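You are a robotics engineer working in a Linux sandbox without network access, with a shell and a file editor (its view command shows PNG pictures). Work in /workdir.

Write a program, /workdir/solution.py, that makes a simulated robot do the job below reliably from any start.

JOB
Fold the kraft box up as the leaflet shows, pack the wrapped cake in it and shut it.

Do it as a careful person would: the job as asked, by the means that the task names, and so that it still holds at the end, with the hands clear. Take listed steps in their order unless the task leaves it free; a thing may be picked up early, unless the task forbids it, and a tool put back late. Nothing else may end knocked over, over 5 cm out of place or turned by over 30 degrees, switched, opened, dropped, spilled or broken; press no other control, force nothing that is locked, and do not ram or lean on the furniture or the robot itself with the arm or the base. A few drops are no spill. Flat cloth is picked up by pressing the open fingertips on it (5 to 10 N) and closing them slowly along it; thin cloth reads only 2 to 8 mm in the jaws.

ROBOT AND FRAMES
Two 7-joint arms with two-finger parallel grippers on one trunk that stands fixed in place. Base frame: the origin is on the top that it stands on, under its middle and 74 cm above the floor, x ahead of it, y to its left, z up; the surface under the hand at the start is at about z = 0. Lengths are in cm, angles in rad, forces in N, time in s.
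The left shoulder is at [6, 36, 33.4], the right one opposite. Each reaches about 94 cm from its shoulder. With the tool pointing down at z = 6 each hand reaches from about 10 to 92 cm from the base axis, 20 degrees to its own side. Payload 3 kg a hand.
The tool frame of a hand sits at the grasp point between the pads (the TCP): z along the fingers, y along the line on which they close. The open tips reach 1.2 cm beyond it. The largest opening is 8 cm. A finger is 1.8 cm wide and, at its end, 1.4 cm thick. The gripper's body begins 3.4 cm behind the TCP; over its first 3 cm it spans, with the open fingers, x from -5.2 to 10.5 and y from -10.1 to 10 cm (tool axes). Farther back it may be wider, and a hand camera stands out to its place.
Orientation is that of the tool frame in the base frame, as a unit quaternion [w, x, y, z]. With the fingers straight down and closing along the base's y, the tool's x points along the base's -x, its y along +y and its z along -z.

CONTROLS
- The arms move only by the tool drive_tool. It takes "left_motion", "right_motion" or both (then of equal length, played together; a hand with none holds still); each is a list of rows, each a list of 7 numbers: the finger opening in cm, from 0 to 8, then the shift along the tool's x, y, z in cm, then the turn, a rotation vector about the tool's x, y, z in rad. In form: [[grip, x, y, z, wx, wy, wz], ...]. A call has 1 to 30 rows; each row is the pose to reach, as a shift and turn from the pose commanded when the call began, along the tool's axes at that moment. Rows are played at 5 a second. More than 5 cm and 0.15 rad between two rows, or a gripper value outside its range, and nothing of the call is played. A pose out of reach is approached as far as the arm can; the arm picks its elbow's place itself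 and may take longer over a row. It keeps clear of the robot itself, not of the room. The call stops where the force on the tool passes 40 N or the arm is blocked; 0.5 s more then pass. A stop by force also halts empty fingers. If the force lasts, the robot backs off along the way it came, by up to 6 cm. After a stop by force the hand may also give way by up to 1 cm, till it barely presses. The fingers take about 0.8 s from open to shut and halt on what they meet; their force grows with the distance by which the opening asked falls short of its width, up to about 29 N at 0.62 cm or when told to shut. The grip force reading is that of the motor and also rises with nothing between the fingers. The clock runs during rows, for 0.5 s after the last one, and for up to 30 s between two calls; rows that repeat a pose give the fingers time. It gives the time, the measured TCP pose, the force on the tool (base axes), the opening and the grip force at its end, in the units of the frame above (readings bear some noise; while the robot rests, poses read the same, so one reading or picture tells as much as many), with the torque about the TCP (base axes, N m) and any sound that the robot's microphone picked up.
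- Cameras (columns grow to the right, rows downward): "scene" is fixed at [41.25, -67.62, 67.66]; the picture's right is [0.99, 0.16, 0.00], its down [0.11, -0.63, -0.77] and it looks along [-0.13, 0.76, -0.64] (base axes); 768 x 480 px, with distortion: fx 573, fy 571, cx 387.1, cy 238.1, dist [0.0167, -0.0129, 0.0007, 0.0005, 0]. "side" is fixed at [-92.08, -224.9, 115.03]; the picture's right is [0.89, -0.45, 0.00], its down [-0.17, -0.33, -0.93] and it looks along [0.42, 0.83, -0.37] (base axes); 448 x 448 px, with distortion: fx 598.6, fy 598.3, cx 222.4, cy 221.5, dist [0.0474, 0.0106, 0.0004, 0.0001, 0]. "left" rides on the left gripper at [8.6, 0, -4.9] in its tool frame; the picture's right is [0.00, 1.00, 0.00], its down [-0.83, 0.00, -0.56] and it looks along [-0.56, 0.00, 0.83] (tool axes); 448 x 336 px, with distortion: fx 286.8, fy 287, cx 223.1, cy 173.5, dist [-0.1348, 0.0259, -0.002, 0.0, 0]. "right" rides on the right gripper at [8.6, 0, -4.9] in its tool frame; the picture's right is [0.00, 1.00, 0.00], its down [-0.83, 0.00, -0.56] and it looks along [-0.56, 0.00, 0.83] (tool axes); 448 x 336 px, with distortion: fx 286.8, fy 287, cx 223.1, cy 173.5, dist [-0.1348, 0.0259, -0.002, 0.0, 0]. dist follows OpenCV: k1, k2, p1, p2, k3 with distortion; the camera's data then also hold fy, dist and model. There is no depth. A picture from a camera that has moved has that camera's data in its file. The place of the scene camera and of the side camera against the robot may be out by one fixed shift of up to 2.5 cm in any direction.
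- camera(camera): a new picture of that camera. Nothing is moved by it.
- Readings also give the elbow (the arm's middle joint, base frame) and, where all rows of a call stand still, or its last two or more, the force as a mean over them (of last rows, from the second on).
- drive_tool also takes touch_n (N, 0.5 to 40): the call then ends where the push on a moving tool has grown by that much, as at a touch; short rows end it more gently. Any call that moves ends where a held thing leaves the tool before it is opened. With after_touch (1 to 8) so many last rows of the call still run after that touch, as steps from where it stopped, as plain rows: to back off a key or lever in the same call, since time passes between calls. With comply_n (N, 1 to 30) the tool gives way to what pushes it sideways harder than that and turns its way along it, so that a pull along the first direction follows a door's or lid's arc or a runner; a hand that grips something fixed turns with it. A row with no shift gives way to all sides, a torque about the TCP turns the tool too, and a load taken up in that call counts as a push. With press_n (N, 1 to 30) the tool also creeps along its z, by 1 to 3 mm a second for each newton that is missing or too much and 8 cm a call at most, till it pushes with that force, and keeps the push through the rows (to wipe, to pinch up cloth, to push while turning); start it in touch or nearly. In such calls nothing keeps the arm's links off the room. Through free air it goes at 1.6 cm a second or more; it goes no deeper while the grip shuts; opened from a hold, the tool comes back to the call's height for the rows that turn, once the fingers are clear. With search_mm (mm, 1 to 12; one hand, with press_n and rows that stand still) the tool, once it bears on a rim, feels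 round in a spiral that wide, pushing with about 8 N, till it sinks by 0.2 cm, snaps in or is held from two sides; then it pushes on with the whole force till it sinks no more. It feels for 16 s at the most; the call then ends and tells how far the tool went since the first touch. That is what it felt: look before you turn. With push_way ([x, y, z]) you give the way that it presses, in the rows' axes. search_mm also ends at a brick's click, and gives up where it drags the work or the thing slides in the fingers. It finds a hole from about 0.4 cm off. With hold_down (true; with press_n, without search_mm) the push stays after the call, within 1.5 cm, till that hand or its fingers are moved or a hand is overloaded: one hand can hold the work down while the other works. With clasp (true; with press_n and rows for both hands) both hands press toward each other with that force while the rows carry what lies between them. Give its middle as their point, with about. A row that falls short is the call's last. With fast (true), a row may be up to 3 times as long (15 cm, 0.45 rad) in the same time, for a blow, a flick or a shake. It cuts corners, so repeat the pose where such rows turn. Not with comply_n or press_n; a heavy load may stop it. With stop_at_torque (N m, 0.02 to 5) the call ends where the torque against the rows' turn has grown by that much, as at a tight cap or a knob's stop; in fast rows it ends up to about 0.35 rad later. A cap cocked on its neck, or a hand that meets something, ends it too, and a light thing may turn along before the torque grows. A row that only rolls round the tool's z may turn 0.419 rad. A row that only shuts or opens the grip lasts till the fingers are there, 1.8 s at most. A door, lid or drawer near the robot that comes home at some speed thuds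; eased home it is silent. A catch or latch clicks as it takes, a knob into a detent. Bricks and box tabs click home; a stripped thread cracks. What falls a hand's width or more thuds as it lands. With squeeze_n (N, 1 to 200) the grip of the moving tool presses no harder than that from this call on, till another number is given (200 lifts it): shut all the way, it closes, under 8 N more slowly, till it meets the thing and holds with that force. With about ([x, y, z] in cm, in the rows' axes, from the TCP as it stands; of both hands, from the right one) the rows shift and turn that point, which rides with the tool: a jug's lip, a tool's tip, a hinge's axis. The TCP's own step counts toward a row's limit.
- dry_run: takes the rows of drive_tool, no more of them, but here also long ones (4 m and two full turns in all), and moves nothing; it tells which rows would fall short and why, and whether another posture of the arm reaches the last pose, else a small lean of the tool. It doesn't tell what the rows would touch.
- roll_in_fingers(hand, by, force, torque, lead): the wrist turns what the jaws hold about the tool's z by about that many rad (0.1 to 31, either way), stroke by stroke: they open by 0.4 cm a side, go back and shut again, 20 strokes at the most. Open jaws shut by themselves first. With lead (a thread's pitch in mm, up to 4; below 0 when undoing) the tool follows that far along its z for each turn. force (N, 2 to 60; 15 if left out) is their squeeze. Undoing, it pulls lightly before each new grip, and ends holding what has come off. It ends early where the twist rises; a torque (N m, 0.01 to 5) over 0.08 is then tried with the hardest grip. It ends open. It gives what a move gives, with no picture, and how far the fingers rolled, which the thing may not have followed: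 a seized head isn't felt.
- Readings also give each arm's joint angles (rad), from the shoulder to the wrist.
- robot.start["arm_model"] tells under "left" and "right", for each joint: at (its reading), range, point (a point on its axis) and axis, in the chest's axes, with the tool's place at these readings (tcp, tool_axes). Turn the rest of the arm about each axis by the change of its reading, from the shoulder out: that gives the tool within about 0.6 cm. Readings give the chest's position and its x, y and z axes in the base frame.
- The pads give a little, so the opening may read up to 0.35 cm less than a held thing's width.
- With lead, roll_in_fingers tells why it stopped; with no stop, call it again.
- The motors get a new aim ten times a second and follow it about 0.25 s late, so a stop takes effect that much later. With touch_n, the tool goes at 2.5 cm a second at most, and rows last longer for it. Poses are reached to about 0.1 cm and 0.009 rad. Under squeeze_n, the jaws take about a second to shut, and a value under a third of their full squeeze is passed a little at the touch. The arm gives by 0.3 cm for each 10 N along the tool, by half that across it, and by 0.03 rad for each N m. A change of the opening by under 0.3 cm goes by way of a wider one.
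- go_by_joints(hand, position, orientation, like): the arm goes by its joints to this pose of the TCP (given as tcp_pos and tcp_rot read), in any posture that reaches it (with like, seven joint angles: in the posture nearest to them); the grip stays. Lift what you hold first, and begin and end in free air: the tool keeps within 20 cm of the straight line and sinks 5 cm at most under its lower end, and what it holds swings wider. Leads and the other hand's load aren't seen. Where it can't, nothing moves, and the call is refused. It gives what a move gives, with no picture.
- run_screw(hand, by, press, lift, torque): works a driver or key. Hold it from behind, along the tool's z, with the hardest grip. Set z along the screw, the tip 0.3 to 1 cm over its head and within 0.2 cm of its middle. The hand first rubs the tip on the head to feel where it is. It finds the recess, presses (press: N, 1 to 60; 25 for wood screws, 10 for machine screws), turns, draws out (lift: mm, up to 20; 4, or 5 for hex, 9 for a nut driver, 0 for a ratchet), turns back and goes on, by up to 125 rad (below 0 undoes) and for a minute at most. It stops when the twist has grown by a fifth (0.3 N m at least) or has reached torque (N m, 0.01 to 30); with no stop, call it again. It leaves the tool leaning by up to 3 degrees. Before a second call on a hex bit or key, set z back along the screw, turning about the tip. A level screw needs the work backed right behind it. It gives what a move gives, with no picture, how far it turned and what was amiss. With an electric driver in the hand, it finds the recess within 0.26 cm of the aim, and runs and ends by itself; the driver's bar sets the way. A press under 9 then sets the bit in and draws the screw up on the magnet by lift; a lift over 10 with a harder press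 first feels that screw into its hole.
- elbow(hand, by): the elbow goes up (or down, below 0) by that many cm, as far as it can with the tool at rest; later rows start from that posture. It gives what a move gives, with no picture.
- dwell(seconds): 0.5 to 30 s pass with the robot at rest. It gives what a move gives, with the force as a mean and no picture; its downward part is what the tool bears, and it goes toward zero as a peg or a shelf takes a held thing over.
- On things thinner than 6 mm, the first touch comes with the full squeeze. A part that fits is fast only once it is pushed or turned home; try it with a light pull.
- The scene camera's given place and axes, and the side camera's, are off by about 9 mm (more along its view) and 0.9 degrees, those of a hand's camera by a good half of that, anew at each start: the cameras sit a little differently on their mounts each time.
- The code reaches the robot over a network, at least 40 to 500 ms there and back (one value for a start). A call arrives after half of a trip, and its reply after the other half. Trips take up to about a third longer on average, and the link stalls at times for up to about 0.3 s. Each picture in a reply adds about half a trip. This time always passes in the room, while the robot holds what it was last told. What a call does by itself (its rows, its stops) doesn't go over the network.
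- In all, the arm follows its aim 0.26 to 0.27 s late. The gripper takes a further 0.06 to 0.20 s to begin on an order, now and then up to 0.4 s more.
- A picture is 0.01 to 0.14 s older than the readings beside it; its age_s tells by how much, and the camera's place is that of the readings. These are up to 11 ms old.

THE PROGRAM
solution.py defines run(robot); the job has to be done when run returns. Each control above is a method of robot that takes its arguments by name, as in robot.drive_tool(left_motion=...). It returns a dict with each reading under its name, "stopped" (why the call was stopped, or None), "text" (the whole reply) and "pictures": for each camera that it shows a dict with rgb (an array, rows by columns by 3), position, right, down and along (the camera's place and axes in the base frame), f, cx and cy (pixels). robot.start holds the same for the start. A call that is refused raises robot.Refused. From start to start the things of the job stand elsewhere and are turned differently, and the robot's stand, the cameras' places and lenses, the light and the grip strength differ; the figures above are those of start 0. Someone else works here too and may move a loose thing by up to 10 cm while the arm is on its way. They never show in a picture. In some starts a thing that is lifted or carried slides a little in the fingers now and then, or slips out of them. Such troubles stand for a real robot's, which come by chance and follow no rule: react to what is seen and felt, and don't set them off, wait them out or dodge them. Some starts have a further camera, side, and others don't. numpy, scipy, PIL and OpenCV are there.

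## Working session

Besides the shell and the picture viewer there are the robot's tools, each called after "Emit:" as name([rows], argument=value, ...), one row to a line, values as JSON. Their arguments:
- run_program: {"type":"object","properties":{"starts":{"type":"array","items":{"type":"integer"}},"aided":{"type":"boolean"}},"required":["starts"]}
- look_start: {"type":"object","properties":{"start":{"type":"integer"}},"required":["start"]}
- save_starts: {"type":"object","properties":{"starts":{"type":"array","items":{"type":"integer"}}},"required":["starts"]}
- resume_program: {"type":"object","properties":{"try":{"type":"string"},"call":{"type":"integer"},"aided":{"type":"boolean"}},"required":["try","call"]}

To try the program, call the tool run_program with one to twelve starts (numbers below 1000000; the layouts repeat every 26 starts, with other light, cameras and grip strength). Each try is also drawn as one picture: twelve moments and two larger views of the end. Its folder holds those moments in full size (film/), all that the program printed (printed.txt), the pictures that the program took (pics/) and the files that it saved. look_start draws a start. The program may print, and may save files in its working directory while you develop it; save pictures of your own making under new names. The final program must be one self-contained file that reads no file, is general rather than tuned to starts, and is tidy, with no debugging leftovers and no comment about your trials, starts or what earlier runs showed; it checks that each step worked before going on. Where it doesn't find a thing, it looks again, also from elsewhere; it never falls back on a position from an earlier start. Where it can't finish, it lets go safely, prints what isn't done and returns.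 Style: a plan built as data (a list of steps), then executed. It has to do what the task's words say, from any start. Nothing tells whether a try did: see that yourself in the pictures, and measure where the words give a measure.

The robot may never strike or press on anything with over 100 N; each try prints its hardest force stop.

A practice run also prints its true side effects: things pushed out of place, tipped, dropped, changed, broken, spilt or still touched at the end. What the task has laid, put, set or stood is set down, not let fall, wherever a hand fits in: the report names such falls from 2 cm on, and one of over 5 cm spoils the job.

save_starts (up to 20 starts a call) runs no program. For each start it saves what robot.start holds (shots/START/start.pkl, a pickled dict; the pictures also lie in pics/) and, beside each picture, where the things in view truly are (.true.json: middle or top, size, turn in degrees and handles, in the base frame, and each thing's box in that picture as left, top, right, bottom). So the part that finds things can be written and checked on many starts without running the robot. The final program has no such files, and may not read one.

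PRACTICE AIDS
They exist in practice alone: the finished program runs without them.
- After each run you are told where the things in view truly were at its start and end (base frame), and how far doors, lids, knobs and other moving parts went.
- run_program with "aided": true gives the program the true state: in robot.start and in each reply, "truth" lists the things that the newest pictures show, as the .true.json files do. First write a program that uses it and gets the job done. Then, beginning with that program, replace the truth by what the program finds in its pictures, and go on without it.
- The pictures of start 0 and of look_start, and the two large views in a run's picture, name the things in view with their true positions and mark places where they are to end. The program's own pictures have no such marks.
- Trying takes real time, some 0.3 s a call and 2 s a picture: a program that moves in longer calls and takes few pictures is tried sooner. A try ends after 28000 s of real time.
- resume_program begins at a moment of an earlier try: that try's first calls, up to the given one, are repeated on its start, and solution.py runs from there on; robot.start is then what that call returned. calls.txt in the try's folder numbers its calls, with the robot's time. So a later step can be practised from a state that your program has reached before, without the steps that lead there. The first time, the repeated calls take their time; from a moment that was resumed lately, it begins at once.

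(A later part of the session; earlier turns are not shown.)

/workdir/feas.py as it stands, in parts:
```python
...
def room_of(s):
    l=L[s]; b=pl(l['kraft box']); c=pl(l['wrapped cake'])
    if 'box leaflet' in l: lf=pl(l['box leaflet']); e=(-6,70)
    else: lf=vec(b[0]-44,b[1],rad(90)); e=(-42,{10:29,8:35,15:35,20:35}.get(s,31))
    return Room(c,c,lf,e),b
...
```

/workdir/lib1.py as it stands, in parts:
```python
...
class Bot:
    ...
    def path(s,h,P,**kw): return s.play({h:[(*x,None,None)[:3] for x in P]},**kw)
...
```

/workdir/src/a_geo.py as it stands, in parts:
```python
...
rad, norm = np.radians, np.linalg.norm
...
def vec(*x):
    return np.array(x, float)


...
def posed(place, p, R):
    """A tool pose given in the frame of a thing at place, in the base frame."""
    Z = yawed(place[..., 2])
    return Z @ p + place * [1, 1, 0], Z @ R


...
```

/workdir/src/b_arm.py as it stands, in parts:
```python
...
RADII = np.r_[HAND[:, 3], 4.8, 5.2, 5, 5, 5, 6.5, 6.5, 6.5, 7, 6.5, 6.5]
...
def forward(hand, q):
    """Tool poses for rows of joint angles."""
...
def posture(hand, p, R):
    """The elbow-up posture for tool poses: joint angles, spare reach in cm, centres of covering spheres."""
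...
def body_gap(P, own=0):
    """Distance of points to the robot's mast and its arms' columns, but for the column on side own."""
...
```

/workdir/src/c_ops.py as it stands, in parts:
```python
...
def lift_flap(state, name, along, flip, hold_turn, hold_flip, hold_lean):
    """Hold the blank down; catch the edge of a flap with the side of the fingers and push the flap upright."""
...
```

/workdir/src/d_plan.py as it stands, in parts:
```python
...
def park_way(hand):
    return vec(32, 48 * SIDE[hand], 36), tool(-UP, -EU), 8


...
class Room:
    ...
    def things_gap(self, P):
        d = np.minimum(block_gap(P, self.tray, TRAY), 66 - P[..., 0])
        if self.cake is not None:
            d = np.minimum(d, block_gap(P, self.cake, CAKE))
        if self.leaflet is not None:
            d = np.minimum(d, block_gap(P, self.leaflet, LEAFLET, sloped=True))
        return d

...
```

```bash
cd /workdir; sed -n 1,24p runs/041_start13/log.txt | cut -c1-200; sed -n 1,60p kin.py
```

```text
   find_box [ 13.1 -14.9 -95.7] None
   find_box [ 13.1 -14.9 -95.7] [ 13.1 -14.9 -95.7]
== lift_flap right ('tuck', -4, 1, 50, -1, 25) spare 2.1 [(('right', (0, 19, 270)), array([  3.,   1., -96.]))]
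   travel left stops 0 score -0.1
   find_box [ 13.1 -14.9 -96. ] [ 13.1 -14.9 -95.7]
   travel right stops 1 score 4.5
  9 slid   r [-1.2 17.2  1.6] F [2. 1. 7.] g=0.00 |  box [2.3, -1.3, 0.1] -84.0 t0 t=27 q3 -0.00 0.24 gap 26.2
   find_box [  2.3  -1.3 -83.6] [  3.1   1.1 -95.7]
== lift_flap right ('tuck', 4, 1, 50, -1, 10) spare 1.2 []
   travel right stops 0 score 2.2
   travel left stops 0 score 0.0
 14 enter  l [ 3.5 14.5  8.5] F [0. 0. 1.] g=3.03 |  box [2.3, -1.3, 0.1] -84.0 t0 t=39 q3 0.01 -0.00 gap 20.5
 17 press  l [ 3.5 14.5  1.5] F [-7. -0. 17.] g=3.03 |  box [2.3, -1.3, 0.1] -84.0 t0 t=42 q3 -0.05 -0.00 gap 23.2
   travel right stops 0 score 1.7
   !! the right forearm leant on something, up to 5 N
 19 enter  r [ 4.  33.4  8.2] F [ 0.  1. -0.] g=0.00 |  box [2.3, -1.3, 0.1] -84.0 t0 t=46 q3 -0.05 0.05 gap 5.9
 25 settle r [ 4.1 33.2  1.3] F [ 0. -0. -0.] g=0.00 |  box [2.3, -1.3, 0.1] -84.0 t0 t=53 q3 -0.05 0.20 gap 5.0
 26 go     r [ 4.  32.7  1.4] F [ 0. 11.  0.] g=0.00 |  box [2.2, -1.4, 0.1] -84.0 t0 t=54 q3 -0.05 0.24 gap 5.0
 27 go     r [ 3.9 31.1  5.7] F [2. 9. 5.] g=0.00 | T=40 box [2.2, -1.4, 0.1] -84.0 t0 t=56 q3 -0.05 0.60 gap 3.7
 28 go     r [ 3.8 34.4  6.1] F [ 0. -0. -0.] g=0.00 | T=15 box [2.2, -1.4, 0.1] -84.0 t0 t=57 q3 -0.05 0.76 gap 9.0
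 29 go     r [ 3.9 25.3  4.5] F [-0.  1. -0.] g=0.00 | T=109 box [2.2, -1.5, 0.1] -84.0 t0 t=61 q3 -0.05 0.88 gap 2.4
 30 wait   r [ 3.9 25.3  4.5] F [0. 1. 1.] g=0.00 | T=109 box [2.2, -1.5, 0.1] -84.0 t0 t=66 q3 -0.05 0.88 gap 2.4
 31 go     r [ 3.9 33.4  9.8] F [0. 0. 0.] g=0.00 | T=62 box [2.2, -1.5, 0.1] -84.0 t0 t=67 q3 -0.05 0.91 gap 8.9
 32 go     l [ 3.4 14.4  8.5] F [-0.  0. -0.] g=3.03 | T=61 box [2.2, -1.4, 0.1] -83.0 t0 t=68 q3 0.01 0.90 gap 7.6
JP=A([[0,0,33.4],[0,0,33.4],[0,0,65.0],[8.25,0,65.0],[0,0,103.4],[0,0,103.4],[-8.8,0,114.1]])
QLO=A([-2.862,-1.728,-2.862,0.105,-2.862,-0.576,-3.648]); QHI=A([2.862,1.728,2.862,3.037,2.862,3.124,2.077])
SIDE={'left':1,'right':-1}
def frames(h,q):
    """world rotation and origin of each link (origin = joint point), and the TCP"""
    s=SIDE[h]; R=np.eye(3); p=A([6,36.*s,33.4]); out=[]; prev=JP[0]
    for i in range(7):
        p=p+R@(JP[i]-prev); prev=JP[i]
        if i%2: c,n=np.cos(q[i]),np.sin(q[i]); R=R@A([[c,0,n],[0,1,0],[-n,0,c]]); ax=R[:,1]
        else: c,n=np.cos(q[i]),-s*np.sin(q[i]); R=R@A([[c,-n,0],[n,c,0],[0,0,1]]); ax=-s*R[:,2]
        out.append((p,R,ax))
    return out,p+10*R[:,2],R
def jac(h,q):
    F,p,R=frames(h,q); ax=A([f[2] for f in F]); o=A([f[0] for f in F])
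    return np.r_[np.cross(ax,p-o).T,30*ax.T],p,R
def ik(h,p,R,q0,home=None,n=60,gain=0.3):
    q=A(q0,float)
    for k in range(n):
        J,pp,RR=jac(h,q); e=np.r_[p-pp,30*logR(R@RR.T)]; ne=np.linalg.norm(e)
        if ne>10: e*=10/ne
        Ji=J.T@np.linalg.inv(J@J.T+0.5*np.eye(6)); dq=Ji@e
        if home is not None and k<n-8: dq+=gain*(np.eye(7)-Ji@J)@(home-q)
        elif ne<0.005: break
        q=np.clip(q+dq,QLO,QHI)
    return q,ne
def seed(h,p,R):
    s=SIDE[h]; w=p-20.7*R[:,2]; a=np.arctan2(w[1]-36*s,w[0]-6); yaw=np.arctan2(-R[1,0]+0,-R[0,0])
    yaw=np.arctan2(-R[0,1],R[1,1]) if abs(R[2,1])<0.5 else yaw
    q7=(-s*(a-yaw)+0.785+np.pi)%(2*np.pi)-np.pi-0.785
    return A([-s*a,0,0,2.5,0,0.7,np.clip(q7,QLO[6],QHI[6])])
def caps(h,q):
    F,p,R=frames(h,q); T=lambda *x:p+R@A(x); w=F[4][0]; R5=F[4][1]
    return dict(axis=(T(0,0,-13),T(0,0,-25),4.4),palm=(T(0,-8,-6),T(0,8,-6),3.0),l6=(T(0,0,-20.7),w,4.7),
      fork=(w+R5@[0,-8,0],w+R5@[0,-7,-12],5.),fore=(w+R5@[0,0,-22],F[3][0],6.5),cam=(T(4,0,-8),T(9.8,0,-6.6),1.9),box=(T(-3.6,0,-6.2),T(-3.6,0,-8),2.2),fing=(T(0,0,0),T(0,0,-4),1.7),upper=(F[0][0],F[2][0],6.5))
def segd(a,b,c,d):
    u=b-a;v=d-c;w=a-c; uu,uv,vv,uw,vw=u@u,u@v,v@v,u@w,v@w; D=uu*vv-uv*uv
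    s=np.clip((uv*vw-vv*uw)/D,0,1) if D>1e-9 else 0.; t=np.clip((uv*s+vw)/vv,0,1); s=np.clip((uv*t-uw)/uu,0,1)
    return np.linalg.norm(w+s*u-t*v)
def gap(ql,qr):
    L,R=caps('left',ql),caps('right',qr)
    return min((round(segd(a[0],a[1],c[0],c[1])-a[2]-c[2],1),k,m) for k,a in L.items() for m,c in R.items())
def goto(b,h,p,R):
    q0=seed(h,p,R); q,e=ik(h,A(p,float),R,q0,q0)
    b.got(b.r.go_by_joints(hand=h,position=list(map(float,p)),orientation=R2q(R),like=list(map(float,q)))); b.sync(h)
```

View /workdir/runs/041_start13/film.png

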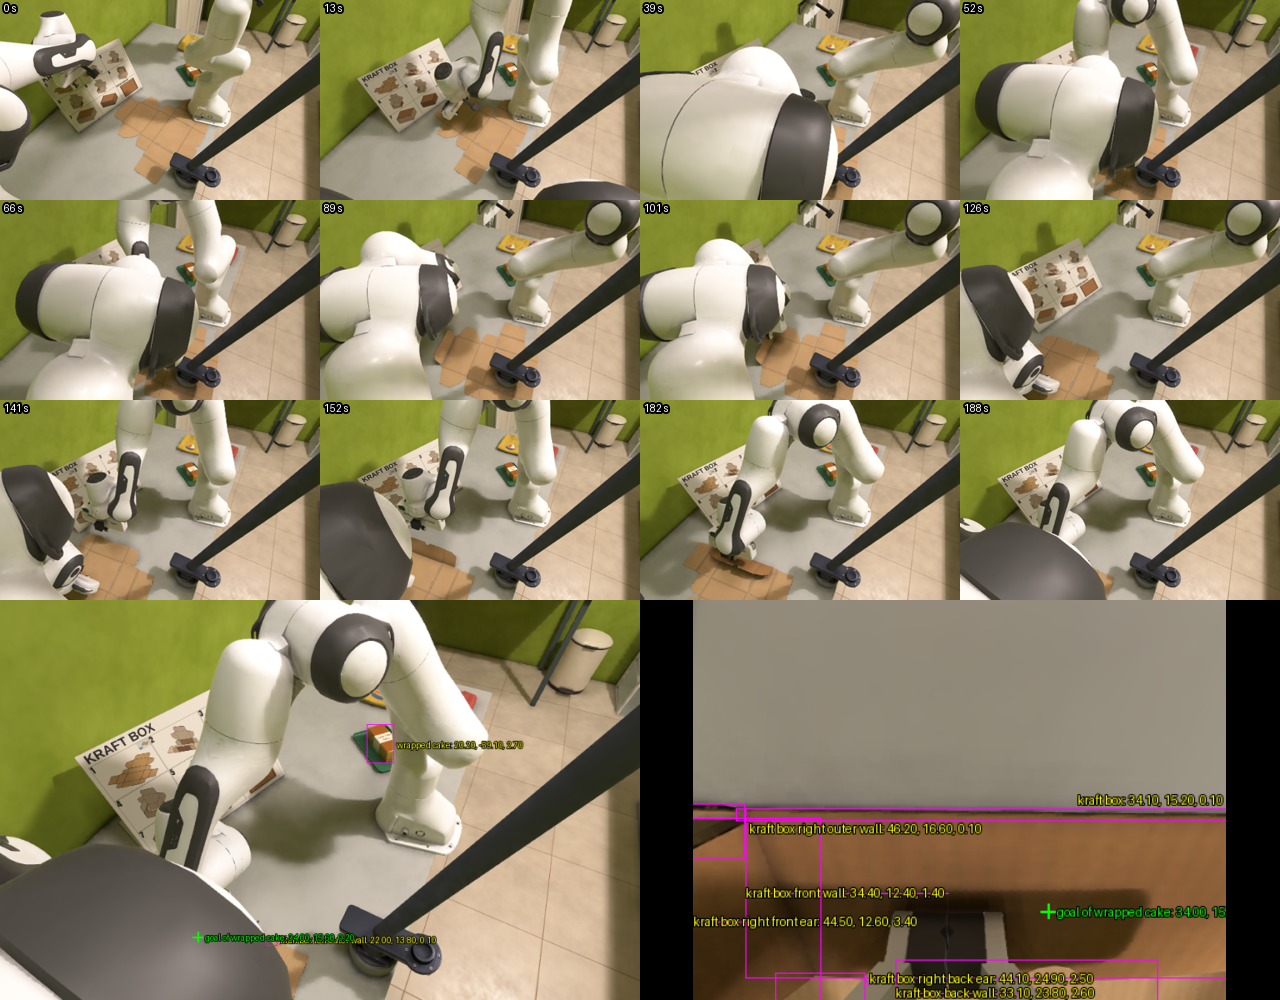

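```bash
cd /workdir; cat > /tmp/a.py <<'E'
import sys; sys.path.insert(0,'/workdir')
from feas import *
room,_=room_of(13); place=vec(2.3,-1.3,rad(-83.6))
job=lift_flap({}, 'tuck',4,1,50,-1,10)
stay=posed(place,*job['moves'][1][1]['hold'][0][:2]); ent=posed(place,*job['moves'][2][1]['work'][0][:2])
Sl=posture('left',*stay)[2]
q0=posture('right',*park_way('right')[:2])[0]; q1=posture('right',*ent)[0]; print(q0.round(2),q1.round(2))
q=np.linspace(q0,q1,12); p,R=forward('right',q); S=posture('right',p,R)[2]
for k in range(12):
    d=norm(S[k][:,None]-Sl[None],axis=-1)-RADII[:,None]-RADII; i,j=np.unravel_index(d.argmin(),d.shape)
    t=room.things_gap(S[k])-RADII; b=(body_gap(S[k],-1)-RADII)[:-2]
    print(p[k].round(),'arm %.1f'%d.min(),i,j,'things %.1f'%t.min(),t.argmin(),'body %.1f'%b.min(),b.argmin())
E
python3 /tmp/a.py; sed -n 15,21p runs/041_start13/calls.txt; ls runs/041_start13/pics | grep png | tr '\n' ' '
```

```text
[-0.43 -0.89 -0.    2.75  0.    1.28 -0.43] [ 0.86  0.25  0.    2.54 -0.    0.36 -2.4 ]
[ 32. -48.  36.] arm 23.1 30 19 things 19.6 12 body 19.7 28
[ 36. -46.  35.] arm 23.9 30 19 things 16.9 12 body 20.2 0
[ 39. -43.  33.] arm 24.5 30 19 things 13.5 4 body 21.7 1
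[ 41. -39.  31.] arm 24.9 30 19 things 9.5 2 body 20.1 10
[ 44. -35.  29.] arm 25.0 30 19 things 5.5 2 body 18.7 10
[ 45. -30.  26.] arm 24.8 30 19 things 4.3 2 body 20.0 10
[ 46. -25.  24.] arm 23.5 10 19 things 4.4 2 body 21.4 10
[ 45. -20.  21.] arm 21.8 10 19 things 5.4 15 body 22.5 21
[ 44. -15.  18.] arm 18.3 21 19 things 4.7 15 body 20.4 21
[ 42. -10.  15.] arm 14.2 21 19 things 5.3 15 body 21.4 21
[39. -6. 12.] arm 10.0 21 19 things 7.2 15 body 20.4 23
[36. -2.  8.] arm 5.9 21 19 things 10.3 15 body 20.5 21
15 39.8 s drive_tool
16 41.6 s drive_tool
17 42.4 s drive_tool
18 45.8 s go_by_joints
19 45.9 s camera
20 47.7 s drive_tool
21 48.7 s drive_tool
000_left.png 000_right.png 000_scene.png 000_side.png 018_left.png 025_right.png 042_scene.png 068_left.png 075_right.png 091_scene.png 106_right.png 111_scene.png 
```

```bash
cd /workdir; ls; wc -l src/*
```

```text
ck_174.pkl
e1.py
e2.py
e3.py
e4.py
e5.py
e6.py
feas.py
feas1.py
feas2.py
geo.py
kin.py
last.sh
lay.pkl
lay.py
lib0.py
lib1.py
mk.py
mk2.py
pics
pl.py
runs
shots
show.sh
solution.py
src
start0
summ.py
t1.py
t2.py
t3.py
t_a.py
t_b.py
vis.py
  145 src/a_geo.py
   85 src/b_arm.py
  235 src/c_ops.py
  179 src/d_plan.py
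   81 src/e_rig.py
  189 src/g_run.py
   52 src/x_dev.py
  966 total
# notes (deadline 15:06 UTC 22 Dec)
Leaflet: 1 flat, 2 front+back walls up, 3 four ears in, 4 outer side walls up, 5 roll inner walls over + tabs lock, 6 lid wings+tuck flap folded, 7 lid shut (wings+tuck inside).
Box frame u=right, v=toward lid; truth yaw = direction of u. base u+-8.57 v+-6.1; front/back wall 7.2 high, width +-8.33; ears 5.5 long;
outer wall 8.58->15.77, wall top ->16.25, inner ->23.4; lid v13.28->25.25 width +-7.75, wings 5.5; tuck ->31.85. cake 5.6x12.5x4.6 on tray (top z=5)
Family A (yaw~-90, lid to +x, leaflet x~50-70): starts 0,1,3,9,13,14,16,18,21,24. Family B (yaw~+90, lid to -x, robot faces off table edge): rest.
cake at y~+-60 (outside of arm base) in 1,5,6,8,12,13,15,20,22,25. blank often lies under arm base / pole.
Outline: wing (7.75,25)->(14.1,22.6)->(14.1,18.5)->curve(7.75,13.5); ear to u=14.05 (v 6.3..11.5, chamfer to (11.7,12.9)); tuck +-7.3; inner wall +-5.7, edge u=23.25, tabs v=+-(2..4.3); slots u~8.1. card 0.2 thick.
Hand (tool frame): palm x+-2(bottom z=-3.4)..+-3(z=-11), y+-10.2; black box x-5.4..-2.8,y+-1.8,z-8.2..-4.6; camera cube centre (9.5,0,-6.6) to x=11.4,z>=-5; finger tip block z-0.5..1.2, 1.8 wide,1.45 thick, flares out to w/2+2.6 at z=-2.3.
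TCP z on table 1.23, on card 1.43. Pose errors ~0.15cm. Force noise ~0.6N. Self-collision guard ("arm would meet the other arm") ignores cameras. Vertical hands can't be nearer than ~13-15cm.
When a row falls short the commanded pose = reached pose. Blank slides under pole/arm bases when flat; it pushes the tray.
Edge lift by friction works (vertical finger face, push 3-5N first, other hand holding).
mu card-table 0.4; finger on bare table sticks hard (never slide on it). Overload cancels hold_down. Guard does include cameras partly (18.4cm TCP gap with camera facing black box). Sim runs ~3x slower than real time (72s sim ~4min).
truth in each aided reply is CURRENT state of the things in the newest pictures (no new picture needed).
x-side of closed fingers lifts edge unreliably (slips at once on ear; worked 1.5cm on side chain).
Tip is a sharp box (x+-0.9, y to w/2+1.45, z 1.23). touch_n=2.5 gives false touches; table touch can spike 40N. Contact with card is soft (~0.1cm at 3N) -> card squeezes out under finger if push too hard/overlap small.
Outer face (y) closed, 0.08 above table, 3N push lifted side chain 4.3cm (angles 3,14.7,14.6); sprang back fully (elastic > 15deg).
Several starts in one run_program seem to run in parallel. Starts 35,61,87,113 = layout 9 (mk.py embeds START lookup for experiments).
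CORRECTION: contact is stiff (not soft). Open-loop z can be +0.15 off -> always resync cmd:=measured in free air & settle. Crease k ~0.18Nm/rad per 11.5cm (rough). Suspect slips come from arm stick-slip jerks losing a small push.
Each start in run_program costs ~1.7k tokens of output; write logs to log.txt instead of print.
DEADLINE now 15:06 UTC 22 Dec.
WORKS: edge lift, closed fingers x-face vertical, TCP z 1.27-1.31 (settled on measured), over-push 0.35cm (~7N), arc about hinge -> wing carried to 68deg on its end face.
Crease: 68.5->32.2 rest; 89.2->43.3; 29.7->10; i.e. rest ~0.536*(peak-8.4); no recovery with time. Chain (side flap) lift works w/ outer face over-push .25, lost at ~53deg total when radius too large. Wing pinch across width fails.
```

```bash
cd /workdir; cat src/a_geo.py src/b_arm.py
```

```text
from itertools import groupby, product

import cv2
import numpy as np
from scipy import ndimage, optimize, sparse
from scipy.sparse.csgraph import dijkstra
from scipy.spatial import cKDTree
from scipy.spatial.transform import Rotation

rad, norm = np.radians, np.linalg.norm
EU, EV, UP = np.eye(3)
SIDE = {'left': 1, 'right': -1}
OTHER = {'left': 'right', 'right': 'left'}


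class Failed(Exception):
    """A step did not do what it should."""


# ---------------------------------------------------------------- geometry

def vec(*x):
    return np.array(x, float)


def unit(v):
    return v / np.maximum(norm(v, axis=-1, keepdims=True), 1e-9)


def dot(a, b):
    return (a * b).sum(-1, keepdims=True)


def cos(degrees):
    return np.cos(rad(degrees))


def sin(degrees):
    return np.sin(rad(degrees))


def wrap(angle):
    return (angle + np.pi) % (2 * np.pi) - np.pi


def turn(rotvec):
    return Rotation.from_rotvec(rotvec).as_matrix()


def rotvec(R):
    return Rotation.from_matrix(R).as_rotvec()


def yawed(yaw):
    c, s, o = np.cos(yaw), np.sin(yaw), np.zeros_like(yaw)
    return np.stack([c, -s, o, s, c, o, o, o, o + 1], -1).reshape(np.shape(yaw) + (3, 3))


def tool(z, x):
    """Tool axes with the fingers along z and the camera on the side of x."""
    z = unit(np.asarray(z, float))
    x = unit(x - z * (x @ z))
    return np.c_[x, np.cross(z, x), z]


def placed(place, points):
    """Points of a thing that stands at place (x, y, yaw), in the base frame; place may be an array."""
    return points @ np.swapaxes(yawed(place[..., 2]), -1, -2) + (place * [1, 1, 0])[..., None, :]


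def posed(place, p, R):
    """A tool pose given in the frame of a thing at place, in the base frame."""
    Z = yawed(place[..., 2])
    return Z @ p + place * [1, 1, 0], Z @ R


def around(corners, step):
    """Points along a closed outline, at most step apart."""
    corners = np.asarray(corners, float)
    return np.concatenate([np.linspace(a, b, int(np.ceil(norm(b - a) / step)), endpoint=False)
                           for a, b in zip(corners, np.roll(corners, -1, 0))])


def rect(u0, u1, v0, v1):
    return [(u0, v0), (u1, v0), (u1, v1), (u0, v1)]


# ---------------------------------------------------------------- the card
# Box frame: the middle of the base, u to the right, v toward the lid, z up.

CARD = 0.2
HALF_U, HALF_V, WALL = 8.58, 6.1, 7.18
EAR_U, TOP, INNER = 8.33, 0.48, 7.0
LID_V, LID, WING_U, WING, TUCK = HALF_V + WALL, 11.97, 7.75, 6.35, 6.6
TRAY, CAKE, LEAFLET = vec(13, 19, 1.2), vec(5.6, 12.5, 5.0), vec(42, 19.3, 26.5)


def cut_panels():
    """Each panel of the flat blank: its parent, a point on its crease, its way out, its outline."""
    tuck_v, top_u = LID_V + LID, HALF_U + WALL
    panels = {
        'base': (None, None, None, rect(-HALF_U, HALF_U, -HALF_V, HALF_V)),
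        'front': ('base', -HALF_V * EV, -EV, rect(-EAR_U, EAR_U, -LID_V, -HALF_V)),
        'back': ('base', HALF_V * EV, EV, rect(-EAR_U, EAR_U, HALF_V, LID_V)),
        'lid': ('back', LID_V * EV, EV, rect(-WING_U, WING_U, LID_V, tuck_v)),
        'tuck': ('lid', tuck_v * EV, EV, rect(-7.3, 7.3, tuck_v, tuck_v + TUCK))}
    ear = [(EAR_U, 6.3), (14, 6.3), (14, 11.5), (11.7, 12.9), (EAR_U, 13.1)]
    wing = [(WING_U, 13.5), (11.5, 15.2), (14.1, 18.5), (14.1, 22.6), (WING_U, 25)]
    for s in (1, -1):
        for name, parent, crease, outline in (
                ('front ear', 'front', EAR_U, [(u, -v) for u, v in ear]),
                ('back ear', 'back', EAR_U, ear),
                ('wing', 'lid', WING_U, wing),
                ('outer', 'base', HALF_U, rect(HALF_U, top_u, -HALF_V, HALF_V)),
                ('top', ('outer', s), top_u, rect(top_u, top_u + TOP, -HALF_V, HALF_V)),
                ('inner', ('top', s), top_u + TOP, rect(top_u + TOP, top_u + TOP + INNER, -5.7, 5.7))):
            panels[name, s] = (parent, s * crease * EU, s * EU, [(s * u, v) for u, v in outline])
    return panels


PANELS = cut_panels()


def hinged(angles):
    """Turn and shift of every panel from its flat place, for crease angles in degrees."""
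    frames = {}
    for name, (parent, crease, way, _) in PANELS.items():
        R, t = np.eye(3), CARD / 2 * UP
        if parent:
            R, t = frames[parent]
            bend = turn(np.cross(way, UP) * rad(angles.get(name, 0)))
            R, t = R @ bend, t + R @ (crease - bend @ crease)
        frames[name] = R, t
    return frames


def folded(angles):
    """Corners of every panel in the box frame."""
    return {name: np.pad(PANELS[name][3], ((0, 0), (0, 1))) @ R.T + t for name, (R, t) in hinged(angles).items()}


def card_points(*states):
    """Points along the card's edges, in all of the given states of its creases."""
    points = np.concatenate([around(c, 2.5) for angles in states for c in folded(angles).values()])
    return points[np.unique(np.round(points / 2.0), axis=0, return_index=True)[1]]


# ---------------------------------------------------------------- the arms

HAND = np.array(
    [(0, 0, 0, 1.6), (0, 0, -2.6, 2.4)]
    + [(0, y, z, 3.0) for y in (-7.4, -3.7, 0, 3.7, 7.4) for z in (-6.2, -9)]
    + [(-3.6, 0, -6.6, 2.4), (5, 0, -8, 1.9), (7.4, 0, -7.3, 1.9), (9.7, 0, -6.6, 2.1)]
    + [(0, 0, z, 4.6) for z in (-14, -18, -22, -25)])
RADII = np.r_[HAND[:, 3], 4.8, 5.2, 5, 5, 5, 6.5, 6.5, 6.5, 7, 6.5, 6.5]
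LINKS = np.array([(0, 0, 0), (0, 0, 0), (0, 0, 31.6), (8.25, 0, 0), (-8.25, 0, 38.4), (0, 0, 0), (-8.8, 0, 10.7)])


def shoulder(hand):
    return vec(6, 36 * SIDE[hand], 33.4)


def forward(hand, q):
    """Tool poses for rows of joint angles."""
    p, R = shoulder(hand), np.eye(3)
    for i, link in enumerate(LINKS):
        p = p + R @ link
        R = R @ turn(q[:, i:i + 1] * (EV if i % 2 else -SIDE[hand] * UP))
    return p + 10 * R[..., 2], R


def posture(hand, p, R):
    """The elbow-up posture for tool poses: joint angles, spare reach in cm, centres of covering spheres."""
    s, S, z = SIDE[hand], shoulder(hand), R[..., 2]
    a, b = np.hypot(31.6, 8.25), np.hypot(38.4, 8.25)
    lead_a, lead_b = np.arctan2(8.25, 31.6), np.arctan2(8.25, 38.4)
    flange = p - 20.7 * z
    fore = unit((flange - S) * [1, 1, 0]) - UP
    offset = unit(fore - dot(fore, z) * z)
    for _ in range(14):
        wrist = flange - 8.8 * offset
        d = wrist - S
        out, D = unit(d * [1, 1, 0]), np.clip(norm(d, axis=-1, keepdims=True), 8, 71.9)
        q2 = np.arctan2(dot(d, out), d[..., 2:]) - np.arccos((a * a + D * D - b * b) / (2 * a * D)) - lead_a
        q4 = np.pi + lead_a + lead_b - np.arccos((a * a + b * b - D * D) / (2 * a * b))
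        fore = out * np.sin(q2 + q4) + UP * np.cos(q2 + q4)
        better = unit(fore - dot(fore, z) * z)
        error, offset = norm(better - offset, axis=-1), unit(offset + 1.5 * better)
    y4, y6, x = np.cross(UP, out), np.cross(offset, z), R[..., 0]
    q = np.concatenate([
        -s * np.arctan2(out[..., 1:2], out[..., :1]), q2, 0 * q2, q4,
        -s * np.arctan2(-dot(y6, np.cross(y4, fore)), dot(y6, y4)), np.arccos(np.clip(dot(fore, z), -1, 1)),
        wrap(-s * np.arctan2(dot(x, y6), -dot(x, offset)) + 0.785) - 0.785], -1)
    spare = np.minimum.reduce([
        D[..., 0] - 21.3, 69 - D[..., 0], 10 * (2.6 - abs(q[..., 0])), 10 * (1.6 - abs(q[..., 1])),
        10 * (2.3 - abs(q[..., 4])), 15 * (q[..., 5] - 0.1), 10 * (2.8 - q[..., 5]),
        15 * (2.75 - abs(q[..., 6] + 0.785)), 6 - 200 * error])
    elbow, mid = S + a * (out * np.sin(q2 + lead_a) + UP * np.cos(q2 + lead_a)), wrist - 22 * fore
    links = [(flange + wrist) / 2, wrist, wrist - 8 * y6, wrist - 7.5 * y6 - 6 * fore, wrist - 7 * y6 - 12 * fore,
             mid, (2 * mid + elbow) / 3, (mid + 2 * elbow) / 3, elbow, (2 * elbow + S) / 3, (elbow + 2 * S) / 3]
    spheres = np.concatenate([p[..., None, :] + HAND[:, :3] @ np.swapaxes(R, -1, -2), np.stack(links, -2)], -2)
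    return q, spare, spheres


def arm_gap(P, Q):
    """Least gap between two arms' spheres."""
    d = (P * P).sum(-1)[..., :, None] + (Q * Q).sum(-1)[..., None, :] - 2 * P @ np.swapaxes(Q, -1, -2)
    return (np.sqrt(np.maximum(d, 0)) - RADII[:, None] - RADII).min((-1, -2))


def body_gap(P, own=0):
    """Distance of points to the robot's mast and its arms' columns, but for the column on side own."""
    x, y, z = P[..., 0], P[..., 1], P[..., 2]
    d = np.minimum(np.maximum(np.hypot(np.maximum(x, np.minimum(0, x + 8)), y) - 5.5, z - 11),
                   np.hypot((x + 0.4 * np.maximum(z - 8, 0)) * 0.93, y) - 2.5)
    for s in (1, -1):
        d = np.minimum(d, np.maximum(np.hypot(np.maximum(x - 6, np.minimum(0, x + 1)), y - 36 * s) - 9.3, z - 14))
        if s != own:
            r = np.hypot(x - 6, y - 36 * s)
            d = np.minimum(d, np.minimum(np.maximum(r - 7, z - 33), np.hypot(r, z - 33.4) - 12.5))
    return d


def block_gap(P, place, size, sloped=False):
    """Distance of points to a block on the table; a sloped one leans back along its y."""
    X = (P - place * [1, 1, 0]) @ yawed(place[2])
    u, v, w = abs(X[..., 0]) - size[0] / 2, abs(X[..., 1]) - size[1] / 2, X[..., 2] - size[2]
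    d = np.sqrt(np.maximum(u, 0) ** 2 + np.maximum(v, 0) ** 2 + np.maximum(w, 0) ** 2)
    d = d + np.minimum(np.maximum(np.maximum(u, v), w), 0)
    return np.maximum(d, 0.46 * X[..., 2] - 0.89 * (X[..., 1] + size[1] / 2)) if sloped else d
```

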